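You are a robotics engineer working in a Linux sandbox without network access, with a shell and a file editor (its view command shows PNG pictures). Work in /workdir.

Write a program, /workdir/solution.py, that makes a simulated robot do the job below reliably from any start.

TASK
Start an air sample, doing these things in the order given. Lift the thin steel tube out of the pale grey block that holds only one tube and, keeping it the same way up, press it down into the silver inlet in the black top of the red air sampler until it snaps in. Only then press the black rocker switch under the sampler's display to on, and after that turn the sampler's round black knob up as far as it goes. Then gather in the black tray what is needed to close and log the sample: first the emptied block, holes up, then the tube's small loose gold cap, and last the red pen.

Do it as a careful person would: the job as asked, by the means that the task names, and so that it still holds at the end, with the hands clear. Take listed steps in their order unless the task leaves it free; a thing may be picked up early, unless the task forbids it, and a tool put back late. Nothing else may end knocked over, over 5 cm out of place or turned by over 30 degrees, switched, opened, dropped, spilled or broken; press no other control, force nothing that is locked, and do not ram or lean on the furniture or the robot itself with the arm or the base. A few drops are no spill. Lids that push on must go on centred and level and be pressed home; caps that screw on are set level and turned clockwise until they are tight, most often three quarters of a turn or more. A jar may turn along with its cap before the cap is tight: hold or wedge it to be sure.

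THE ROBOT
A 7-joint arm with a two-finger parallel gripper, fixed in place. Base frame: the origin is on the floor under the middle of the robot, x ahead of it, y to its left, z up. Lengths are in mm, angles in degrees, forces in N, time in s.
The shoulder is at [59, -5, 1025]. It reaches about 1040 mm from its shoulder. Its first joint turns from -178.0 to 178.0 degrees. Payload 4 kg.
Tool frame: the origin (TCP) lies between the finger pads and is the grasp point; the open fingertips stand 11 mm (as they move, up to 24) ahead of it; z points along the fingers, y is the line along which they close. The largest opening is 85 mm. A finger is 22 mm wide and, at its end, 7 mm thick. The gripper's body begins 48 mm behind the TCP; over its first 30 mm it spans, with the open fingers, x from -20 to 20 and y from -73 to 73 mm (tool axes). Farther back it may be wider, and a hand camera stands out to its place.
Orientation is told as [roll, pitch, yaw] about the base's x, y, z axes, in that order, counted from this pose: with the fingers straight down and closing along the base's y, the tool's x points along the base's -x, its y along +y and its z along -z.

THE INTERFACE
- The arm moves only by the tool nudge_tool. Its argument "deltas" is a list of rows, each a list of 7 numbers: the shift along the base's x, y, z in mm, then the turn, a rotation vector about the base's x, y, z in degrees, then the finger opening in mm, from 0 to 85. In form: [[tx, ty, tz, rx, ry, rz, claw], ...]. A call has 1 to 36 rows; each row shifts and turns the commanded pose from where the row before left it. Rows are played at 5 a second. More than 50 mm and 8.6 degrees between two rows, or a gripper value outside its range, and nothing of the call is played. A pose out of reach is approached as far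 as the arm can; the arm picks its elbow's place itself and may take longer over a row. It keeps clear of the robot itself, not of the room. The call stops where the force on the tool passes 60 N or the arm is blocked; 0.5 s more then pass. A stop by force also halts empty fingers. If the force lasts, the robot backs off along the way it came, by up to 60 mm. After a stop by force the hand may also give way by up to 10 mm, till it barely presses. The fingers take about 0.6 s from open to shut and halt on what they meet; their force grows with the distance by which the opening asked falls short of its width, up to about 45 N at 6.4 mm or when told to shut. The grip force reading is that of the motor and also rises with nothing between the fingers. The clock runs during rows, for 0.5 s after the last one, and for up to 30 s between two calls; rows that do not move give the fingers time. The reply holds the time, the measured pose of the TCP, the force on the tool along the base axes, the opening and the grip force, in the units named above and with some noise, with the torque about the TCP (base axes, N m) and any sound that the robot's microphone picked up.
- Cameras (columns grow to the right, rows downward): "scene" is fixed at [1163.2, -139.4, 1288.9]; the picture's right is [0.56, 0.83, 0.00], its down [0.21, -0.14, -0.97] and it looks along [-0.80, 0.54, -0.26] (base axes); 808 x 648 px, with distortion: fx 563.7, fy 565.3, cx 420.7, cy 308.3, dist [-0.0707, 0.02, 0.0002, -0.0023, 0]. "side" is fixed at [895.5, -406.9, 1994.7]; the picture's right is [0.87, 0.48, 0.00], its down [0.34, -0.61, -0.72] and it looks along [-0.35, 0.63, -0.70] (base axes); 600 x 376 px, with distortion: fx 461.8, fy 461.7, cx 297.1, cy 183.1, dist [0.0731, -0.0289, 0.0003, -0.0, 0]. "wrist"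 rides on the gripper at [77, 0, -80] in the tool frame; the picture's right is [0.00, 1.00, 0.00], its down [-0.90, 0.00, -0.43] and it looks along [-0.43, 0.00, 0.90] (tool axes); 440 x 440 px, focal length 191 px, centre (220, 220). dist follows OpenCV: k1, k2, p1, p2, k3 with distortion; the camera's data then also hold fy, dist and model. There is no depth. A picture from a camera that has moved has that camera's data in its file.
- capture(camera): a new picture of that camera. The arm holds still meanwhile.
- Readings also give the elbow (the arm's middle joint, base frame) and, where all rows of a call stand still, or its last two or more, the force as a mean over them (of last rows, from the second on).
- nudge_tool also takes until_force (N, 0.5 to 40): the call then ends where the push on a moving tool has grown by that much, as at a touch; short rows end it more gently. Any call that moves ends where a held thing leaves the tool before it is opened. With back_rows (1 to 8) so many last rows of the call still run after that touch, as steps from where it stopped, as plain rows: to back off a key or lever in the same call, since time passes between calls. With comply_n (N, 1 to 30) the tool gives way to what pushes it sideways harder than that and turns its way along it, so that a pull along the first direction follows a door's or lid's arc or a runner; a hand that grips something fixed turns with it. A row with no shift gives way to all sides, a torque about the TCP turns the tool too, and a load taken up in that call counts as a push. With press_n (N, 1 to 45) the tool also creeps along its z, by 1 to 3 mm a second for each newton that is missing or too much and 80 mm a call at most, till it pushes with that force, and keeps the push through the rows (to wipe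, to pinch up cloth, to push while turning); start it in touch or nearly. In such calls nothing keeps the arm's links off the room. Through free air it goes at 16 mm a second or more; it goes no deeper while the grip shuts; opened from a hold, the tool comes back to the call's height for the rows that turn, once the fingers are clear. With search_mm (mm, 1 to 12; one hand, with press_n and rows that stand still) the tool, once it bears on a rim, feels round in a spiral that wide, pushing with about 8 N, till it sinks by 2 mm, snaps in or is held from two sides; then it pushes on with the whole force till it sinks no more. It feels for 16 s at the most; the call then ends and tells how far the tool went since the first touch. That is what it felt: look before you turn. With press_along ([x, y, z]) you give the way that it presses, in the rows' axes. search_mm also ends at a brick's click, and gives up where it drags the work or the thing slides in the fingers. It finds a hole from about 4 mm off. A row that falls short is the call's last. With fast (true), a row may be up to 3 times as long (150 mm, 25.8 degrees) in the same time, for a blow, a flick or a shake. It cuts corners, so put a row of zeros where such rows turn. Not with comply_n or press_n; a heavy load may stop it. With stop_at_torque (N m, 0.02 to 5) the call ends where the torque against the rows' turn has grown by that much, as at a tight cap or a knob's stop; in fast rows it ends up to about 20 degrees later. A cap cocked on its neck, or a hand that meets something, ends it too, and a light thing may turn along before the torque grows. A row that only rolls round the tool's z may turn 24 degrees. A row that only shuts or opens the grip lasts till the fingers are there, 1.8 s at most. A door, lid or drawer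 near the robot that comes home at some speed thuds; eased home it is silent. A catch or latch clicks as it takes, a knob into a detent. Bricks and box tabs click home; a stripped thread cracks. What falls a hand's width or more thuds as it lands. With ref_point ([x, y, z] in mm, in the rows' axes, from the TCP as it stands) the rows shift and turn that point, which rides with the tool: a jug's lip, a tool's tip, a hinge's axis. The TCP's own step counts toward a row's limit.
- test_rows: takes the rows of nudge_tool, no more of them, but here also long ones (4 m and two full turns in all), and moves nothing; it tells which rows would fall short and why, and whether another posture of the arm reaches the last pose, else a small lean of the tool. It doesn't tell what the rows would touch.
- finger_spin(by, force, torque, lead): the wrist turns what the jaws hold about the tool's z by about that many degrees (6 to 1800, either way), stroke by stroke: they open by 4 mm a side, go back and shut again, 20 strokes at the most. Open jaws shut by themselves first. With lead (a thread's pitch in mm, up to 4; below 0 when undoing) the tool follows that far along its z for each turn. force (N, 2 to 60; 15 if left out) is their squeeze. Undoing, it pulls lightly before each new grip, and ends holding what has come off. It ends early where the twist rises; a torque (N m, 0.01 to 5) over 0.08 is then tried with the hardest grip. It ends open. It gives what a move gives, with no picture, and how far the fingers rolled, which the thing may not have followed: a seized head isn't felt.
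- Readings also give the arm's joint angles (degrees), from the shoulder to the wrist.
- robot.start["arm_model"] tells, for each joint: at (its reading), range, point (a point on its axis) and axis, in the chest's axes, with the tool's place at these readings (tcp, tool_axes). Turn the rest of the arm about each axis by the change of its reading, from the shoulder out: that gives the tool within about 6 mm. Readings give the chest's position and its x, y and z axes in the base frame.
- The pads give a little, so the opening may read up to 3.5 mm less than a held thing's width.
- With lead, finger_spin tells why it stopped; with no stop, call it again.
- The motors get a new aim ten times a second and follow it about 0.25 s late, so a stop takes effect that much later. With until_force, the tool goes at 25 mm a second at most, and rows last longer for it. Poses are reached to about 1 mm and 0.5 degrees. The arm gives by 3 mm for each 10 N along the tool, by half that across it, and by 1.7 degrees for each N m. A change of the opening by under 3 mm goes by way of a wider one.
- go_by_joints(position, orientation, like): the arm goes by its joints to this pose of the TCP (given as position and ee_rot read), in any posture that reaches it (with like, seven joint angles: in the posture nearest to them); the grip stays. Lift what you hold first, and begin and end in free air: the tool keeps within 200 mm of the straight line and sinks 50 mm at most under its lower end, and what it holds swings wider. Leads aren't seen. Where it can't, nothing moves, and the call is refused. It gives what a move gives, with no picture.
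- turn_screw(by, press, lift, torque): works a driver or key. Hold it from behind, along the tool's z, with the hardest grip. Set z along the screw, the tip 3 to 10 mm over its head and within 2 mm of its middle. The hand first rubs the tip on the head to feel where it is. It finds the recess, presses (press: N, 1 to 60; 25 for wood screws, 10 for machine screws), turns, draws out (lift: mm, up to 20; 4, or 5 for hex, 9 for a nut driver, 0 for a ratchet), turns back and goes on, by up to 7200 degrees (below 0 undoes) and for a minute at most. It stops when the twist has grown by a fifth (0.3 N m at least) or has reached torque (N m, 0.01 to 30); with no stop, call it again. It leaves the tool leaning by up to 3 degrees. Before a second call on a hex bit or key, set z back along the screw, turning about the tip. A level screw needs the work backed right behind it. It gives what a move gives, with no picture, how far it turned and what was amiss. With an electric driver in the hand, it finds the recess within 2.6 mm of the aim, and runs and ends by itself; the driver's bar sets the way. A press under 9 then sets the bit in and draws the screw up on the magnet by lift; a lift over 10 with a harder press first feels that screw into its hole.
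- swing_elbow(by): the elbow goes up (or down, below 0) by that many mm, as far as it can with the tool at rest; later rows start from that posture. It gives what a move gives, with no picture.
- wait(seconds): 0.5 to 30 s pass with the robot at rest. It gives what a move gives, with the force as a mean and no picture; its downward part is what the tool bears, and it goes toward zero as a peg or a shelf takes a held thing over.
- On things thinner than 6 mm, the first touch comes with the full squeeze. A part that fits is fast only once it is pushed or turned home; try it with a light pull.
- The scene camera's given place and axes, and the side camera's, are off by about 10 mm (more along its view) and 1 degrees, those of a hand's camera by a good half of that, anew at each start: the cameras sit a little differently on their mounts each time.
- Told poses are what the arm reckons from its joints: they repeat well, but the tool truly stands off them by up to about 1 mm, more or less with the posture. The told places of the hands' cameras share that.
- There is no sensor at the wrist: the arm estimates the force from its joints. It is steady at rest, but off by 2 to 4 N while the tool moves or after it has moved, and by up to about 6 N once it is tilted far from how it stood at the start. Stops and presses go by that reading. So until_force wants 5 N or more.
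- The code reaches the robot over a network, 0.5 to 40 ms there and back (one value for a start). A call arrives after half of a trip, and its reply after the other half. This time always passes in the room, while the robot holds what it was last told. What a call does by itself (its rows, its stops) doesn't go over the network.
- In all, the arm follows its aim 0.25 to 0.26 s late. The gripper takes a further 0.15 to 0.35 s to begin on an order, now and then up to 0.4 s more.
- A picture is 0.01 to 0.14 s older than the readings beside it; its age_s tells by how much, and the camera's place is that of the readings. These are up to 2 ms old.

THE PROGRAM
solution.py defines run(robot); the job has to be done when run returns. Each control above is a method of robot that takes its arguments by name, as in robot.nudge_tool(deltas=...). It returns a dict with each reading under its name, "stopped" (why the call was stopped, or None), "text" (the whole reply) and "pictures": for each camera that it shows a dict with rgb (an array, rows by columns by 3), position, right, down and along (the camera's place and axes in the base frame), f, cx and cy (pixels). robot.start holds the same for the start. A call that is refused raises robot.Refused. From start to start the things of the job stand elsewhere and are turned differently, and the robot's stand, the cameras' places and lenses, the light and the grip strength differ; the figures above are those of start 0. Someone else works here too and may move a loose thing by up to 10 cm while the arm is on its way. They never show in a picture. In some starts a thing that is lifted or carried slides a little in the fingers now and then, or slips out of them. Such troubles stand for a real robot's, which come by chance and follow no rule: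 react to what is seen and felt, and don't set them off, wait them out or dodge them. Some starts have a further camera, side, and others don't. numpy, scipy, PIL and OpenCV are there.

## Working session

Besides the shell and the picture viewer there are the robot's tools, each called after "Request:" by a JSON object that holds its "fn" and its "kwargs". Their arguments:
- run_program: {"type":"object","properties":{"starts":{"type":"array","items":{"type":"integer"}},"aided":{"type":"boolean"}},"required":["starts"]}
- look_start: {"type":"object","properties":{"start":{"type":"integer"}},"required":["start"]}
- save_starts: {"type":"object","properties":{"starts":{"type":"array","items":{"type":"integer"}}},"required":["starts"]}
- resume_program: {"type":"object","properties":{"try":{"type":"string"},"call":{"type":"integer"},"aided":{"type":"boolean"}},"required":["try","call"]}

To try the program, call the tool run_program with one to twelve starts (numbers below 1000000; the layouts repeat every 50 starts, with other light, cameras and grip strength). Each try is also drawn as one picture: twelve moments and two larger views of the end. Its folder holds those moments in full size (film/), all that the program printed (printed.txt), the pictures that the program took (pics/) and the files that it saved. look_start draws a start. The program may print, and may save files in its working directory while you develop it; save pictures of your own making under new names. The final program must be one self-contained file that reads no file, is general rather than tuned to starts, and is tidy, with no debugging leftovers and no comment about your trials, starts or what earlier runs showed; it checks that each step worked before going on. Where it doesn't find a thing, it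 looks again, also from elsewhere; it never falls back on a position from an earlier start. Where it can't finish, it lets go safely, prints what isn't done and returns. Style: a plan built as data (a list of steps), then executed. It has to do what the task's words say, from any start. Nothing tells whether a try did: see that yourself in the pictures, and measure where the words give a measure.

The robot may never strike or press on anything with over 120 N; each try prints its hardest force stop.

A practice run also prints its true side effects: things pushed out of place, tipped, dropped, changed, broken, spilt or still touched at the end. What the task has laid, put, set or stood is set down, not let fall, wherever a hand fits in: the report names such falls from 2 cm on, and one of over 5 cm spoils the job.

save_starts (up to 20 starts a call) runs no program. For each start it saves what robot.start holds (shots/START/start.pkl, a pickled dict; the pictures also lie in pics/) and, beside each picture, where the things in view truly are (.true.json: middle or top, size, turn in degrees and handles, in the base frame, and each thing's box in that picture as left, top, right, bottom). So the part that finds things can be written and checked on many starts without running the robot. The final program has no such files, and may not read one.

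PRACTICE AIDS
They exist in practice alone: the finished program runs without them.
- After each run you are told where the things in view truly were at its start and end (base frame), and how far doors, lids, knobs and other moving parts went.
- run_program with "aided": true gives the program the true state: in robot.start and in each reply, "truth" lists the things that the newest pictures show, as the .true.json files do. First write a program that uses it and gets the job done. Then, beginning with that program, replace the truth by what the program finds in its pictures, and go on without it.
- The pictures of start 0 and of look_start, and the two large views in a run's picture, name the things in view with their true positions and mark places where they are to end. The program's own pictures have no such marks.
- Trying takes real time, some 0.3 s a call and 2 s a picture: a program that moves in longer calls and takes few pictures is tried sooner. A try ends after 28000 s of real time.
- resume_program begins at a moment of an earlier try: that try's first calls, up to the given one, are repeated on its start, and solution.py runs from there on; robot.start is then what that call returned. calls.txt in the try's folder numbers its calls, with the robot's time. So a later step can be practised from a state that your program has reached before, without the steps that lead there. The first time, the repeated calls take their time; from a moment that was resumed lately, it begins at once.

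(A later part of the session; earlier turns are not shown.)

```bash
cd /workdir && sed -n 1,620p parts/70_job.py
```

```text
# ---------------------------------------------------------------- the job

BENCH_MIDDLE, BENCH_SPAN = np.array([400.0, 220.0, BENCH]), 680
# The heights of the things on top of which a small thing may come to rest.
PERCHES = {"block": 30.0, "sampler": SAMPLER_HEIGHT}
# The guises of each thing that is carried; those that may come to rest propped on one end, and at what pitches.
FAMILIES = [BLOCKS, STRAY_TUBES, ["cap"], ["pen"]]
PROPPED, PITCHES = ("block", "lying tube", "pen"), (0, 7, 20, 32, 44)
# How the tube is tried until it snaps in, in case it sits askew in the hand: (shift along the fingers, across them, lean).
INLET_TRIES = [(0, 0, 0), (-3.5, 0, 0), (3.5, 0, 0), (0, 0, 8), (0, 0, -8), *itertools.product((2, -2), (3.3, -3.3), [0]),
               *[(sign * along, 0, sign * lean) for along, lean in ((7, 0), (4.5, 8), (-4.5, 8), (9, 8), (13, 12), (17, 15)) for sign in (1, -1)]]


class Job:
    """The steps of the job. Each one checks its own result and raises Trouble if that is not as it should be."""

    def __init__(self, robot):
        self.robot, self.room = robot, Room()
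        self.things, self.homes, self.arm = self.room.things, self.room.homes, Arm(robot, self.room)
        self.mount = None
        self.doubted = {}  # things that have to be found anew, with the place round which to look
        self.starts = []  # where the ways began that the hand has taken
        self.load, self.way_back = None, []  # what the hand carries, and the poses that lead back to its place

    # Seeing

    def look(self):
        self.arm.note(self.robot.wait(seconds=0.5))
        picture = self.robot.capture(camera="wrist")["pictures"]["wrist"]
        return View(picture, self.arm.width, np.zeros(6) if self.mount is None else self.mount)

    def views_from(self, poses):
        return (self.look() for pose in poses if self.arm.go(pose))

    def sight(self, views, name, near, span):
        """Note where the views show a thing, and tell whether they do. Once lifted, it may lie any way, or on another."""
        family = next((family for family in FAMILIES if name in family and (name in STRAY_TUBES or family[0] in self.homes)), None)
        guises, places = family or [name], [(at_height(near, BENCH), span, PITCHES if family and span < BENCH_SPAN else [0])]
        if family and name not in BLOCKS:
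            places += [(self.things[other][:3] + Z * height, 100, [0]) for other, height in PERCHES.items() if other in self.things]
        for (centre, radius, pitches), guise in itertools.product(places, guises):
            pose = spot(views, guise, centre, radius, self.things.get("tray"), pitches if guise in PROPPED else [0])
            if pose is not None:
                self.forget(*guises)
                self.things[guise] = pose
                if guise in STRAY_TUBES:
                    self.room.absent = {"tube", "seated tube"}
                return True
        return False

    def forget(self, *names):
        for name in names:
            self.things.pop(name, None)

    def survey(self, names):
        """Look over the whole bench for things, and from further places for those that do not show."""
        views = []
        for poses in SURVEYS:
            views += self.views_from(poses)
            if len(views) > 2:
                self.mount = calibrate(views) if self.mount is None else self.mount
                names = [name for name in names if not self.sight(views, name, BENCH_MIDDLE, BENCH_SPAN)]
            if not names:
                return views
        raise Trouble("not found: " + ", ".join(names))

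    def search(self, name, near):
        """Find a thing anew, round a place or else anywhere on the bench. Return the views of it."""
        views = []
        for view in self.views_from(lookouts(name, near) + lookouts("inlet", self.things["sampler"]) * (name in STRAY_TUBES)):
            views.append(view)
            if len(views) > 1 and self.sight(views[-3:], name, near, 160):
                return views
        return self.survey([name])

    def doubt(self, *names):
        self.doubted.update({name: self.things[name] for name in names})

    def settle_doubts(self):
        """Find the things again that may no longer be where they were."""
        for name, near in list(self.doubted.items()):
            if name != "tube":
                self.search(name, near)
            elif not self.tube_in_block(self.search("block", self.things["block"])):
                self.search("standing tube", near)
            del self.doubted[name]

    def tube_in_block(self, views):
        return tube_contrast(views, place(TUBE_FOOT, self.things["block"])) > 0.15

    def snapped(self):
        """Whether the tube has been heard to snap in, and not to pop out since."""
        return [sound for sound in self.arm.sounds if sound in ("snap", "pop")][-1:] == ["snap"]

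    def shows(self, view, name, span):
        """Whether a close view shows a thing within span of where it should be; its pose is then renewed."""
        last = self.things[name]
        pose = spot([view], name, last, span, self.things["tray"])
        if pose is None or np.linalg.norm(pose[:2] - last[:2]) > 1.5 * span:
            return False
        pose[3] = last[3] + wrap(pose[3] - last[3], SHAPES[name].period)
        if abs(pose[3] - last[3]) > 30 or name == "pen" and nib_evidence([view], pose) < -0.4:
            return False
        self.things[name] = pose
        return True

    def confirm(self, name, span=12):
        """Look whether a thing is still where it was, and return the view."""
        view = self.look()
        if not self.shows(view, name, span):
            self.doubt(name)
            raise Trouble(f"the {name} is not where it was")
        return view

    def confirm_face(self):
        last = self.things["sampler"]
        pose, share, matched = fit([self.look()], SHAPES["face"], last, UPRIGHT)
        if share < SHAPES["face"].share or matched < 7 or np.abs(pose - last).max() > 8:
            self.doubt("sampler")
            raise Trouble("the sampler is not where it was")
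        self.things["sampler"] = (pose + last) / 2

    def measure_inlet(self):
        views, sampler = [], self.things["sampler"]
        for view in self.views_from(lookouts("inlet", sampler)):
            views.append(view)
            inlet = spot(views, "inlet", sampler, 14) if len(views) > 1 else None
            if inlet is not None:
                self.things["sampler"] = posed(inlet[:3], sampler[3])
                return
        self.doubt("sampler")
        raise Trouble("the inlet is not where it was")

    # Handling

    def approach(self, name, way_of, choices):
        """Go to the start of the first way to a thing that is open and has not just been tried twice. Return its choice."""
        for choice in choices:
            way = way_of(self.things, *choice)
            if sum(np.linalg.norm(way.start.at - at) < 12 for at in self.starts[-2:]) < 2 and self.arm.go(*way):
                self.starts.append(way.start.at)
                self.arm.grip(way.stretches[0].opening)
                return choice
        self.starts.clear()
        self.doubt(name)
        raise NoWay(f"no way to the {name} is open to the arm")

    def stretches(self, way_of, choice):
        """The poses of each stretch of a way, for the things as they have just been seen."""
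        stretches = way_of(self.things, *choice).stretches
        if not self.arm.can(stretches):
            raise Trouble("the way is no longer open")
        return [stretch.poses for stretch in stretches]

    def reach_in(self, name, poses):
        if self.arm.move(*poses, step=5, until_force=9):
            self.doubt(name)
            raise Trouble("the hand met something")
        if name == "lying tube":  # so thin that the fingertips have to rest on the surface
            self.arm.grip(12)
            self.arm.move(poses[-1].shifted(-Z * 6), step=1, until_force=5)

    def seize(self, name, width, opening=0):
        if abs(self.arm.grip(opening) - width) > min(4.5, width / 2):
            self.doubt(name)
            raise Trouble(f"the fingers halted at {self.arm.width:.0f} mm, not at {width:.0f}")

    def carry(self, name, lift, onward):
        """Lift what the hand holds and take it through further poses, noting the way back."""
        self.load = name
        for poses, step in ((lift, 10), (onward, 30)):
            self.way_back[:0] = [*poses[-2::-1], self.arm.told]
            self.arm.move(*poses, step=step)
            if self.arm.width < 2:
                raise Trouble(f"the {name} slipped out")
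        self.way_back.insert(0, self.arm.told)

    def release(self):
        self.load, self.way_back = None, []
        self.arm.grip(self.arm.width + 14)

    def lower(self, pose):
        """Lower what the hand holds, and tell whether it has come to rest."""
        return self.arm.move(pose.shifted(-Z * 20), step=2.5, until_force=6)

    def let_go(self):
        """Put back what the hand holds, open it and draw it away."""
        arm = self.arm
        if self.load and not (self.load in TUBES and self.snapped()):
            held, (*back, grasp) = arm.grip(0) > 2, self.way_back
            self.doubted[self.load] = posed(at_height((grasp if held else arm.tool).at, BENCH))
            if held and not arm.move(*back, grasp.shifted(Z * 35), step=25, until_force=15):
                self.lower(grasp)
        if self.load or arm.opening < arm.width - 1:
            self.release()
        for away in (arm.told.backed(70), arm.told.backed(30), arm.told.shifted(Z * 60)):
            if self.room.hand_gaps(arm.told, Stretch((), arm.opening)) < TRANSIT and arm.can([Stretch([away], arm.opening, 0)]):
                arm.move(away, step=12)

    def drag(self, name):
        """Draw a thing away from what keeps the fingers from it."""
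        arm = self.arm
        choice = self.approach(name, drag_way, drag_choices(self.room, name))
        self.confirm(name)
        (touch,), (drawn,), leave = self.stretches(drag_way, choice)
        self.reach_in(name, [touch.backed(10)])
        arm.move(touch.shifted(-Z * 8), step=1, until_force=5)
        arm.move(Tool(at_height(drawn.at, arm.tool.at[2] - 1.5), drawn.axes), step=4)
        arm.move(*leave, step=12)

    def fetch(self, name, way_of, choices):
        """Pick a thing up and carry it. Return the choice that was taken, the pose of release and the way out."""
        try:
            choice = self.approach(name, way_of, choices)
        except NoWay:
            self.drag(name)
            raise Trouble(f"the {name} had to be drawn clear") from None
        self.confirm(name)
        grasp, lift, onward, (release,), leave = self.stretches(way_of, choice)
        self.reach_in(name, grasp)
        if name not in ("cap", "lying tube"):
            self.confirm(name, 6)
        self.seize(name, ITEMS[name].width)
        self.homes.setdefault(name, self.things[name])
        self.carry(name, lift, onward)
        return choice, release, leave

    def fetch_tube(self):
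        """Take the tube from its block, or from where it has fallen, to the inlet. Return the seat and the way out."""
        name = next(name for name in (*STRAY_TUBES, "block") if name in self.things)
        way_of, choices = (lying_tube_way, LYING_TUBE_CHOICES) if name == "lying tube" else (tube_way, TUBE_CHOICES)
        choice = self.approach(name, way_of, choices)
        view = self.confirm(name)
        if name == "block" and not self.tube_in_block([view]):
            self.doubted["tube"] = self.things["block"]
            raise Trouble("the tube is not in the block")
        grasp, lift, onward, (seat,), leave = self.stretches(way_of, choice)
        self.reach_in(name, grasp)
        self.seize(name, TUBE_WIDTH)
        self.carry("tube" if name == "block" else name, lift, onward)
        return seat, leave

    def press_in(self, seat, leave):
        """Press the held tube down, on and round the inlet's middle, until it snaps in; then leave it."""
        arm, inlet, aside = self.arm, place(INLET, self.things["sampler"]), seat.axes[:, 1]
        self.room.absent.discard("seated tube")
        for along, across, lean in INLET_TRIES:
            goal = seat.turned(aside, lean, inlet).shifted(np.cross(aside, -Z) * along + aside * across)
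            height = np.clip(arm.told.at[2], seat.at[2], seat.at[2] + 18) + 12
            if not self.snapped() and arm.width > 2:
                arm.move(*[Tool(at_height(tool.at, height), tool.axes) for tool in (arm.told, goal)])
                arm.move(goal.shifted(-Z * 14), step=1.5, until_force=7)
        if not self.snapped():
            raise Trouble("the tube did not snap in")
        self.release()
        arm.move(*leave, step=15)

    def in_tray(self, name):
        return name in self.things and lies_in(self.things["tray"], name, self.things[name])

    def lay_in_tray(self, name, choices):
        arm = self.arm
        gathered = ["tray", *filter(self.in_tray, ITEMS)]
        choice, release, leave = self.fetch(name, gather_way, choices)
        if arm.move(release.shifted(Z * 24), step=5, until_force=8):
            self.doubt(*gathered)
            raise Trouble(f"the {name} met something above the tray")
        if not self.lower(release):
            raise Trouble(f"the {name} found nothing to rest on")
        self.release()
        self.things[name] = in_slot(self.things["tray"], name, *choice[2:4])
        arm.move(*leave, step=15)
        view = self.look()
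        _, share, matched = fit([view], SHAPES["tray"], self.things["tray"])
        if share < 0.5 or matched < 10:
            self.doubt(*gathered)
        if not self.shows(view, name, 25):
            self.doubt(name)
        self.settle_doubts()
        if not self.in_tray(name):
            raise Trouble(f"the {name} is not in the tray")

    def would_open(self, name, pose, way_of, choices):
        """Whether one of the ways would be open with a thing at another pose."""
        room = self.room.having(name, pose)
        return any(True for choice in choices for _ in self.arm.postures_for(room, *way_of(room.things, *choice)))

    def shift_tube(self):
        """If the tube can't be raised to the inlet as it lies, lay it in the tray, turned so that it can."""
        name = "lying tube"

        def raisable(pose):
            return self.would_open(name, pose, lying_tube_way, LYING_TUBE_CHOICES)

        if name in self.things and not raisable(self.things[name]):
            places = [slot for slot in itertools.product(ITEMS[name].slots, (0, 180)) if raisable(in_slot(self.things["tray"], name, *slot))]
            self.lay_in_tray(name, [choice for choice in gather_choices(self.room, name) if choice[2:4] in places])

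    def set_block_down(self, name, way_of, choices):
        _, release, leave = self.fetch(name, way_of, choices)
        self.arm.move(release, step=3, until_force=6)
        self.doubted["block"] = posed(release.at)
        self.release()
        self.arm.move(*leave, step=8)
        self.settle_doubts()

    def right_block(self):
        """If the block has tumbled, turn it holes up again; at its old place there is room for that."""
        _, tipped, upturned = BLOCKS

        def flippable(pose):
            return self.would_open(upturned, pose, flip_way, FLIP_CHOICES)

        def yaws_at(home, across):
            return sorted(home[3] + np.arange(0, 360, 20), key=lambda yaw: abs(wrap(yaw - home[3], 180)) + abs(wrap(yaw - across - outward(home))) / 2)

        if upturned in self.things and not flippable(self.things[upturned]):
            home = self.homes["block"]
            yaws = [yaw for yaw in yaws_at(home, 0) if flippable(posed(home[:3], yaw))]
            self.set_block_down(upturned, home_way, home_choices(self.room, upturned, home, yaws))
        if upturned in self.things:
            self.set_block_down(upturned, flip_way, FLIP_CHOICES)
        if tipped in self.things:
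            home = self.homes["block"]
            self.set_block_down(tipped, roll_way, home_choices(self.room, tipped, home, yaws_at(home, 90)))
        if "block" not in self.things:
            raise Trouble("the block does not lie holes up")

    def workable(self, swing):
        """Whether rocker and knob would be within reach with the sampler turned by an angle."""
        needs = [(rocker_way, [choice for choice in ROCKER_CHOICES if choice[2] == 10]),
                 (knob_way, [choice for choice in KNOB_CHOICES if choice[2:] == (38, 0)])]
        return all(self.would_open("sampler", swung(self.things["sampler"], swing), *need) for need in needs)

    def turn_sampler(self, yaw):
        """Turn the sampler on the spot, by the nut of its inlet."""
        arm = self.arm
        for _ in range(6):
            self.search("sampler", self.things["sampler"])
            sampler = self.things["sampler"]
            if abs(wrap(yaw - sampler[3])) < 10:
                return
            choice = self.approach("sampler", nut_way, nut_choices(sampler, wrap(yaw - sampler[3]), self.homes["sampler"]))
            (over, grasp), walk, leave = self.stretches(nut_way, choice)
            self.reach_in("sampler", [over])
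            arm.move(grasp.shifted(-Z * 7), step=1.5, until_force=6)
            level = Z * (arm.tool.at[2] + 0.7 - grasp.at[2])
            arm.move(grasp.shifted(level))
            self.seize("sampler", NUT_WIDTH, NUT_WIDTH - 7.5)
            turned = swung(sampler, choice[0])
            self.things["sampler"] = turned + posed(walk[-1].at - place(local(grasp.at, sampler), turned))
            arm.move(*[pose.shifted(level) for pose in walk], step=3, angle=2.5)
            arm.grip(36)
            arm.move(*leave, step=10)
        raise Trouble("the sampler does not turn")

    # The steps

    def find_things(self):
        tool = self.arm.told
        if self.mount is None:
            self.arm.move(Tool(at_height(SHOULDER + heading(outward(tool.at)) * 310, 1140), tool.axes))
        self.survey([name for name in ("sampler", "tray", "block", "cap", "pen") if name not in self.things])
        self.homes["sampler"] = self.things["sampler"]
        self.arm.grip(40)

    def expose_controls(self):
        swings = (swing for swing in sorted(range(-120, 121, 12), key=abs) if self.workable(swing - 6) and self.workable(swing + 6))
        swing = next(swings, None)
        if swing is None:
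            raise Trouble("the sampler's controls are out of reach")
        if swing:
            self.turn_sampler(self.things["sampler"][3] + swing + 15 * np.sign(swing))

    def seat_tube(self):
        arm = self.arm
        if "snap" not in arm.sounds:
            self.shift_tube()
            self.measure_inlet()
            self.press_in(*self.fetch_tube())
        self.room.absent = {"tube"}
        self.forget(*STRAY_TUBES)
        sampler = self.things["sampler"]
        views = itertools.chain([self.look()], self.views_from(lookouts("inlet", sampler)))
        if not self.snapped() or not any(tube_contrast([view], place(INLET, sampler)) > 0.15 for view in views):
            arm.sounds.clear()
            self.doubted["tube"] = sampler
            raise Trouble("the tube does not stand in the inlet")

    def switch_on(self):
        arm = self.arm
        choice = self.approach("sampler", rocker_way, ROCKER_CHOICES)
        self.confirm_face()
        start, ((near,), (pressed,), _) = arm.told, self.stretches(rocker_way, choice)
        self.reach_in("sampler", [near])
        heard, inward = len(arm.sounds), unit(pressed.at - near.at)
        for depth in np.arange(0, 10, 1.5):
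            if arm.move(pressed.shifted(inward * depth), step=1.5, until_force=9) or "click" in arm.sounds[heard:]:
                break
        clicked = "click" in arm.sounds[heard:]  # a click on the way back is that of the rocker falling back to off
        arm.move(near, start, step=12)
        if not clicked:
            raise Trouble("the switch did not click over")

    def turn_knob(self):
        arm = self.arm
        choice = self.approach("sampler", knob_way, KNOB_CHOICES)
        self.confirm_face()
        start, (azimuth, tilt, stroke, _) = arm.told, choice
        way_in, _ = self.stretches(knob_way, choice)
        self.reach_in("sampler", way_in)
        expected = -np.inf
        for _ in range(14):
            pointer = pointer_angle(self.look(), self.things["sampler"])
            if pointer is None:
                raise Trouble("the knob's pointer does not show")
            if KNOB_TRAVEL - 8 < pointer < expected - 5:
                arm.move(*way_in[-2::-1], start, step=12)
                return
            angle = min(stroke, max(KNOB_TRAVEL - pointer, 0) + 12)
            arc = [knob_grip(self.things, azimuth - part, tilt) for part in np.linspace(0, angle, int(angle / 5) + 2)]
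            self.seize("sampler", KNOB_WIDTH, KNOB_WIDTH - 3)
            arm.move(*arc[1:], angle=5.1)
            arm.grip(48)
            arm.move(*arc[-2::-1], angle=5.1)
            expected = pointer + angle
        raise Trouble("the knob did not reach its stop")

    def restore_sampler(self):
        if abs(wrap(self.things["sampler"][3] - self.homes["sampler"][3])) > 10:
            self.turn_sampler(self.homes["sampler"][3])

    def gather(self, name):
        self.right_block()
        try:
            self.lay_in_tray(name, gather_choices(self.room, name))
        except NoWay:
            if not self.in_tray(name):
                raise
            print(f"The {name} has fallen into the tray, where the fingers can't get at it.")

    def keep_tube_seated(self):
        if not self.snapped():
            self.seat_tube()

    def withdraw(self):
        if not any(self.arm.go(pose) for pose in SURVEYS[0][:3]):
            raise Trouble("no way is open to the arm")


Step = namedtuple("Step", "title action arguments", defaults=[()])
ATTEMPTS = 12
PLAN = [
    Step("find the things", Job.find_things),
    Step("bring the sampler's controls within reach", Job.expose_controls),
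    Step("press the tube into the inlet", Job.seat_tube),
    Step("press the switch to on", Job.switch_on),
    Step("turn the knob up", Job.turn_knob),
    Step("turn the sampler back as it stood", Job.restore_sampler),
    Step("put the block in the tray", Job.gather, ["block"]),
    Step("put the cap in the tray", Job.gather, ["cap"]),
    Step("put the pen in the tray", Job.gather, ["pen"]),
    Step("make sure that the tube is still seated", Job.keep_tube_seated),
    Step("take the hand clear", Job.withdraw),
]


def perform(job, step):
    """Do a step, letting go and starting it anew after any trouble. Tell whether it got done."""
    for _ in range(ATTEMPTS):
        try:
            job.settle_doubts()
            step.action(job, *step.arguments)
            return True
        except (Trouble, job.robot.Refused) as trouble:
            print(f"{step.title}: {trouble}")
        for _ in range(3):
            try:
                job.let_go()
                break
            except (Trouble, job.robot.Refused) as trouble:
                print(f"letting go: {trouble}")
    return False


def run(robot):
    job = Job(robot)
    for number, step in enumerate(PLAN):
        if not perform(job, step):
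            print("Not done: " + "; ".join(left.title for left in PLAN[number:]))
            return
    print("The job is done.")
```

```bash
cd /workdir && cat parts/00_head.py parts/10_geo.py parts/20_cam.py
```

```text
"""Start an air sample, then gather the block, the cap and the pen in the tray.

Lengths are in mm, angles in degrees, forces in N. Poses are given in the base frame.
Everything is found with the wrist camera, whose mount is calibrated at the beginning of the job.
"""
import functools
import itertools
import re
from collections import namedtuple

import cv2
import numpy as np
from scipy.ndimage import map_coordinates
from scipy.optimize import least_squares
from scipy.spatial.transform import Rotation


class Trouble(Exception):
    """A step did not go as it should."""


class NoWay(Trouble):
    """The arm can't get at a thing."""


# ---------------------------------------------------------------- geometry

X, Y, Z = np.eye(3)
FINGERS_DOWN = np.diag([-1.0, 1.0, -1.0])


class Tool(namedtuple("Tool", "at axes")):
    """A pose of the tool, or a stack of them: the TCP and the tool's axes as columns."""

    def shifted(self, by):
        return Tool(self.at + by, self.axes)

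    def backed(self, distance):
        return self.shifted(-distance * self.axes[..., 2])

    def turned(self, axis, angle, about):
        rotation = turn(axis, angle)
        return Tool(about + rotation @ (self.at - about), rotation @ self.axes)

    def placed(self, pose):
        """From the frame of a thing that stands at a pose to the base frame."""
        return Tool(place(self.at, pose), attitude(pose) @ self.axes)

    def within(self, pose):
        """From the base frame to that of a thing."""
        return Tool(local(self.at, pose), attitude(pose).T @ self.axes)

    def carries(self, points):
        return self.at[..., None, :] + points @ np.swapaxes(self.axes, -1, -2)


def unit(v):
    v = np.asarray(v, float)
    return v / np.linalg.norm(v, axis=-1, keepdims=True)


def flat(v):
    return np.asarray(v, float) * [1, 1, 0]


def at_height(p, z):
    return np.array([p[0], p[1], z], float)


def wrap(angle, period=360):
    return (angle + period / 2) % period - period / 2


def heading(angle):
    return np.array([np.cos(np.radians(angle)), np.sin(np.radians(angle)), 0.0])


def bearing(v):
    return np.degrees(np.arctan2(v[1], v[0]))


def turn(axis, angle):
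    """Rotation matrix, or a stack of them, about an axis."""
    return Rotation.from_rotvec(np.multiply.outer(angle, axis), degrees=True).as_matrix()


def aim(azimuth, tilt):
    """Tool axes with the fingers tilted from straight down toward an azimuth, camera on that side."""
    return turn(Z, azimuth) @ turn(Y, 180 - tilt) @ turn(Z, 180)


def posed(point, yaw=0.0, pitch=0.0):
    """The pose of a thing: its place, its turn about the upright, and then its lean about the x and y axes."""
    return np.r_[point, yaw, heading(yaw + 90)[:2] * pitch]


def swung(pose, angle):
    return pose + [0, 0, 0, angle, 0, 0]


def leans(pose):
    return pose[4:].any()


def attitude(pose):
    return turn([*pose[4:], 0], 1) @ turn(Z, pose[3]) if leans(pose) else turn(Z, pose[3])


def place(points, pose):
    """Points of a thing that stands at a pose, in the base frame."""
    return np.asarray(points, float) @ attitude(pose).T + pose[:3]


def local(points, pose):
    return (points - pose[:3]) @ attitude(pose)


def twist(start, end):
    """The rotation vector that takes one set of axes to another."""
    return Rotation.from_matrix(end @ np.swapaxes(start, -1, -2)).as_rotvec(degrees=True)


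def glide(poses, step, angle):
    """The stack of tool poses along straight lines through the given ones, at most step and angle apart."""
    points, axes = [poses[0].at[None]], [poses[0].axes[None]]
    for start, end in zip(poses, poses[1:]):
        shift, spin = end.at - start.at, twist(start.axes, end.axes)
        count = int(max(np.linalg.norm(shift) / step, np.linalg.norm(spin) / angle)) + 1
        shares = np.arange(1, count + 1) / count
        points.append(start.at + np.outer(shares, shift))
        axes.append(turn(spin, shares) @ start.axes)
    return Tool(np.vstack(points), np.vstack(axes))


def fingertip(opening):
    """How far the fingertips stand ahead of the TCP."""
    return np.sqrt(57.15 ** 2 - (opening / 2 - 5.7) ** 2) - 32.85


def outline(corners, spacing, margin=0.12):
    """Samples along a flat convex polygon: rows of (point, direction along it, direction inward)."""
    corners = np.asarray(corners, float)
    rows = []
    for a, b in zip(corners, np.roll(corners, -1, 0)):
        along, inward = unit(b - a), corners.mean(0) - a
        inward = unit(inward - along * (inward @ along))
        count = max(2, round(np.linalg.norm(b - a) / spacing))
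        rows += [(a + (b - a) * share, along, inward) for share in np.linspace(margin, 1 - margin, count)]
    return np.array(rows)


def rectangle(half_x, half_y, z, x=0.0):
    return [[x - half_x, -half_y, z], [x + half_x, -half_y, z], [x + half_x, half_y, z], [x - half_x, half_y, z]]


def hexagon(across_flats, z):
    return [heading(angle) * across_flats / np.sqrt(3) + Z * z for angle in range(0, 360, 60)]


def placed_edges(edges, pose):
    moved = edges @ attitude(pose).T
    moved[:, 0] += pose[:3]
    return moved


# ---------------------------------------------------------------- the hand and its camera

CAMERA_AT = np.array([77.0, 0.0, -80.0])
CAMERA_AXES = turn(Y, -25.5) @ turn(Z, 90)


def finger_parts(opening):
    """Convex pieces that hold the fingers and their links, each as the corners of its two faces in the tool frame."""
    tip, inner = fingertip(opening), opening / 2
    knuckle = (62 + opening / 12, -64 - opening / 4)
    profiles = [(11, [(inner, tip), (inner + 7.5, tip), (inner + 14, tip - 32), (inner + 14, tip - 38), (inner, tip - 38)]),
                (15, [(inner, tip - 38), (inner + 14, tip - 38), (inner + 30, tip - 46), knuckle, (42, -100), (20, -100)]),
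                (20, [(inner, tip - 52), (inner + 15, tip - 52), (24, -85), (5, -85)])]
    return [np.array([[[x, side * y, z] for y, z in profile] for x in (-half, half)]) for half, profile in profiles for side in (-1, 1)]


def corners_of(box):
    return np.array(list(itertools.product(*np.transpose(box))), float)


def sample(image, pixels):
    return map_coordinates(image, [pixels[..., 1] - 0.5, pixels[..., 0] - 0.5], order=1, mode="nearest")


class View:
    """A picture of the wrist camera, with the camera's place corrected by the mount's error."""

    def __init__(self, picture, opening, mount):
        self.colour = cv2.GaussianBlur(picture["rgb"].astype(np.float32), (0, 0), 0.7)
        self.grey = self.colour.mean(2)
        red, green, blue = np.moveaxis(self.colour, 2, 0)
        self.redness = red - np.maximum(green, blue)
        self.goldness = np.minimum(red, green) - blue
        self.focal, self.centre = picture["f"], np.array([picture["cx"], picture["cy"]])
        told = np.column_stack([picture["right"], picture["down"], picture["along"]])
        self.told_eye, self.told_axes = np.array(picture["position"], float), Rotation.from_matrix(told).as_matrix()
        self.tool_axes = self.told_axes @ CAMERA_AXES.T
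        self.tcp = self.told_eye - self.tool_axes @ CAMERA_AT
        self.opening = opening
        self.remount(mount)
        self.mask_hand()

    def remount(self, mount):
        self.eye = self.told_eye + self.told_axes @ mount[:3]
        self.axes = self.told_axes @ Rotation.from_rotvec(mount[3:6], degrees=True).as_matrix()

    def from_tool(self, points):
        return points @ self.tool_axes.T + self.tcp

    def project(self, points):
        seen = (points - self.eye) @ self.axes
        return seen[..., :2] / np.maximum(seen[..., 2:], 1.0) * self.focal + self.centre

    def rays(self, pixels):
        plane = (np.asarray(pixels, float) - self.centre) / self.focal
        return unit(np.concatenate([plane, np.ones_like(plane[..., :1])], -1)) @ self.axes.T

    def on_level(self, pixels, z):
        rays = self.rays(pixels)
        return self.eye + rays * (z - self.eye[2]) / np.minimum(rays[..., 2:], -1e-3)

    def mask_hand(self):
        """Mark the pixels that the hand does not hide as free."""
        hidden = np.zeros(self.grey.shape, np.uint8)
        for points in [*finger_parts(self.opening), corners_of([[-30, -45, -110], [24, 45, -50]])]:
            pixels = self.project(self.from_tool(points.reshape(-1, 3)))
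            cv2.fillConvexPoly(hidden, cv2.convexHull(np.clip(pixels, -5000, 5000).astype(np.int32)), 1)
        hidden[[0, -1]] = hidden[:, [0, -1]] = 1
        self.free = 1 - cv2.dilate(hidden, np.ones((3, 3), np.uint8)).astype(np.float32)

    def shows(self, pixels):
        return sample(self.free, pixels) > 0.99

    def across(self, edges):
        """Pixels of edge samples, and the directions in the picture from their dark to their bright side."""
        pixels = self.project(edges[..., 0, :])
        along = self.project(edges[..., 0, :] + 0.2 * edges[..., 1, :]) - pixels
        normal = along[..., ::-1] * [1, -1] / (np.linalg.norm(along, axis=-1, keepdims=True) + 1e-9)
        bright = self.project(edges[..., 0, :] + 0.2 * edges[..., 2, :]) - pixels
        return pixels, normal * np.sign(np.sum(bright * normal, -1, keepdims=True))

    def trace(self, image, edges, reach):
        """The steepest rise of the image within reach pixels of each edge sample: place, direction, height."""
        pixels, normal = self.across(edges)
        offsets = np.arange(-reach - 1, reach + 1.01, 0.25)
        profile = sample(image, pixels[:, None] + offsets[:, None] * normal[:, None])
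        rise = profile[:, 4:] - profile[:, :-4]
        best = np.argmax(rise[:, 2:-2], 1) + 2
        before, peak, after = np.take_along_axis(rise, best[:, None] + [-2, 0, 2], 1).T
        shift = offsets[2:-2][best] + 0.5 * np.clip(0.5 * (before - after) / np.minimum(before - 2 * peak + after, -1e-6), -1, 1)
        return pixels + shift[:, None] * normal, normal, peak


def pad_edges(opening):
    """Edges of the pale strips on the sides of the finger pads, in the tool frame."""
    near, far, tip = opening / 2 + 1.42, opening / 2 + 6.61, fingertip(opening) - 3.08
    strip = np.array([[11, near, tip], [11, far, tip], [11, far, tip - 33.93], [11, near, tip - 33.93]])
    return np.vstack([outline(strip * [1, side, 1], 3, margin=0.25) for side in (-1, 1)])


def pads_seen(view):
    edges = pad_edges(view.opening) @ view.tool_axes.T
    edges[:, 0] += view.tcp
    return edges


def shared_features(views):
    """Pairs of views with the pixels of the features that both show."""
    sift = cv2.SIFT_create(1500, contrastThreshold=0.01, enable_precise_upscale=True)
    found = []
    for view in views:
        mask = cv2.erode(view.free.astype(np.uint8), np.ones((13, 13), np.uint8))
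        points, looks = sift.detectAndCompute((255 * (view.grey / 255) ** 0.6).astype(np.uint8), mask)
        if len(points) > 20:
            found.append((view, np.array([point.pt for point in points]) + 0.5, looks))
    for (a, pixels_a, looks_a), (b, pixels_b, looks_b) in itertools.combinations(found, 2):
        pairs = [(best.queryIdx, best.trainIdx) for best, second in cv2.BFMatcher().knnMatch(looks_a, looks_b, k=2)
                 if best.distance < 0.75 * second.distance]
        if len(pairs) >= 8 and np.linalg.norm(a.eye - b.eye) > 30:
            first, second = np.transpose(pairs)
            yield a, b, pixels_a[first], pixels_b[second]


def ray_gap(a, b, pixels_a, pixels_b):
    """By how many pixels the two rays to each shared feature miss each other."""
    base, rays_a, rays_b = unit(b.eye - a.eye), a.rays(pixels_a), b.rays(pixels_b)
    plane_a, plane_b = np.cross(base, rays_a), np.cross(base, rays_b)
    return a.focal * np.sum(plane_a * rays_b, 1) / np.sqrt(np.sum(plane_a ** 2 + plane_b ** 2, 1))


def calibrate(views):
    """The mount's error (shift and turn in camera axes), from the pads and from features seen twice."""
    def remount(mount):
        for view in views:
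            view.remount(mount)

    steps = np.arange(-18.0, 18.1)
    shifts = np.array(list(itertools.product(steps, steps, steps)))
    remount(np.zeros(6))
    edges = pads_seen(views[0])
    normal = views[0].across(edges)[1]
    down, right = np.gradient(cv2.GaussianBlur(np.mean([np.log(view.grey + 10) for view in views], 0), (0, 0), 1.0))
    column, row = np.moveaxis(views[0].project(edges[:, 0] - (shifts @ views[0].told_axes.T)[:, None]).astype(int), -1, 0)
    rise = right[row, column] * normal[:, 0] + down[row, column] * normal[:, 1]
    mount = np.r_[shifts[np.argmax(np.clip(rise, -0.05, 0.12).mean(1))], 0, 0, 0]
    remount(mount)
    for view in views:
        view.mask_hand()
    features = list(shared_features(views))
    for reach, slack in ((2.5, 8), (1.5, 2), (1.5, 1)):
        remount(mount)
        pads = [(view, pads_seen(view), *view.trace(view.grey, pads_seen(view), reach)) for view in views]
        fits = [np.abs(ray_gap(*pair)) < slack for pair in features]

        def errors(guess):
            remount(guess)
            return np.concatenate(
                [np.sum((view.project(edges[:, 0]) - pixels) * normal, 1)[peak > 2] for view, edges, pixels, normal, peak in pads]
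                + [ray_gap(*pair)[fit] for pair, fit in zip(features, fits)] + [guess[3:] * 0.3])

        mount = least_squares(errors, mount, loss="cauchy", f_scale=slack / 4).x
    remount(mount)
    return mount
```

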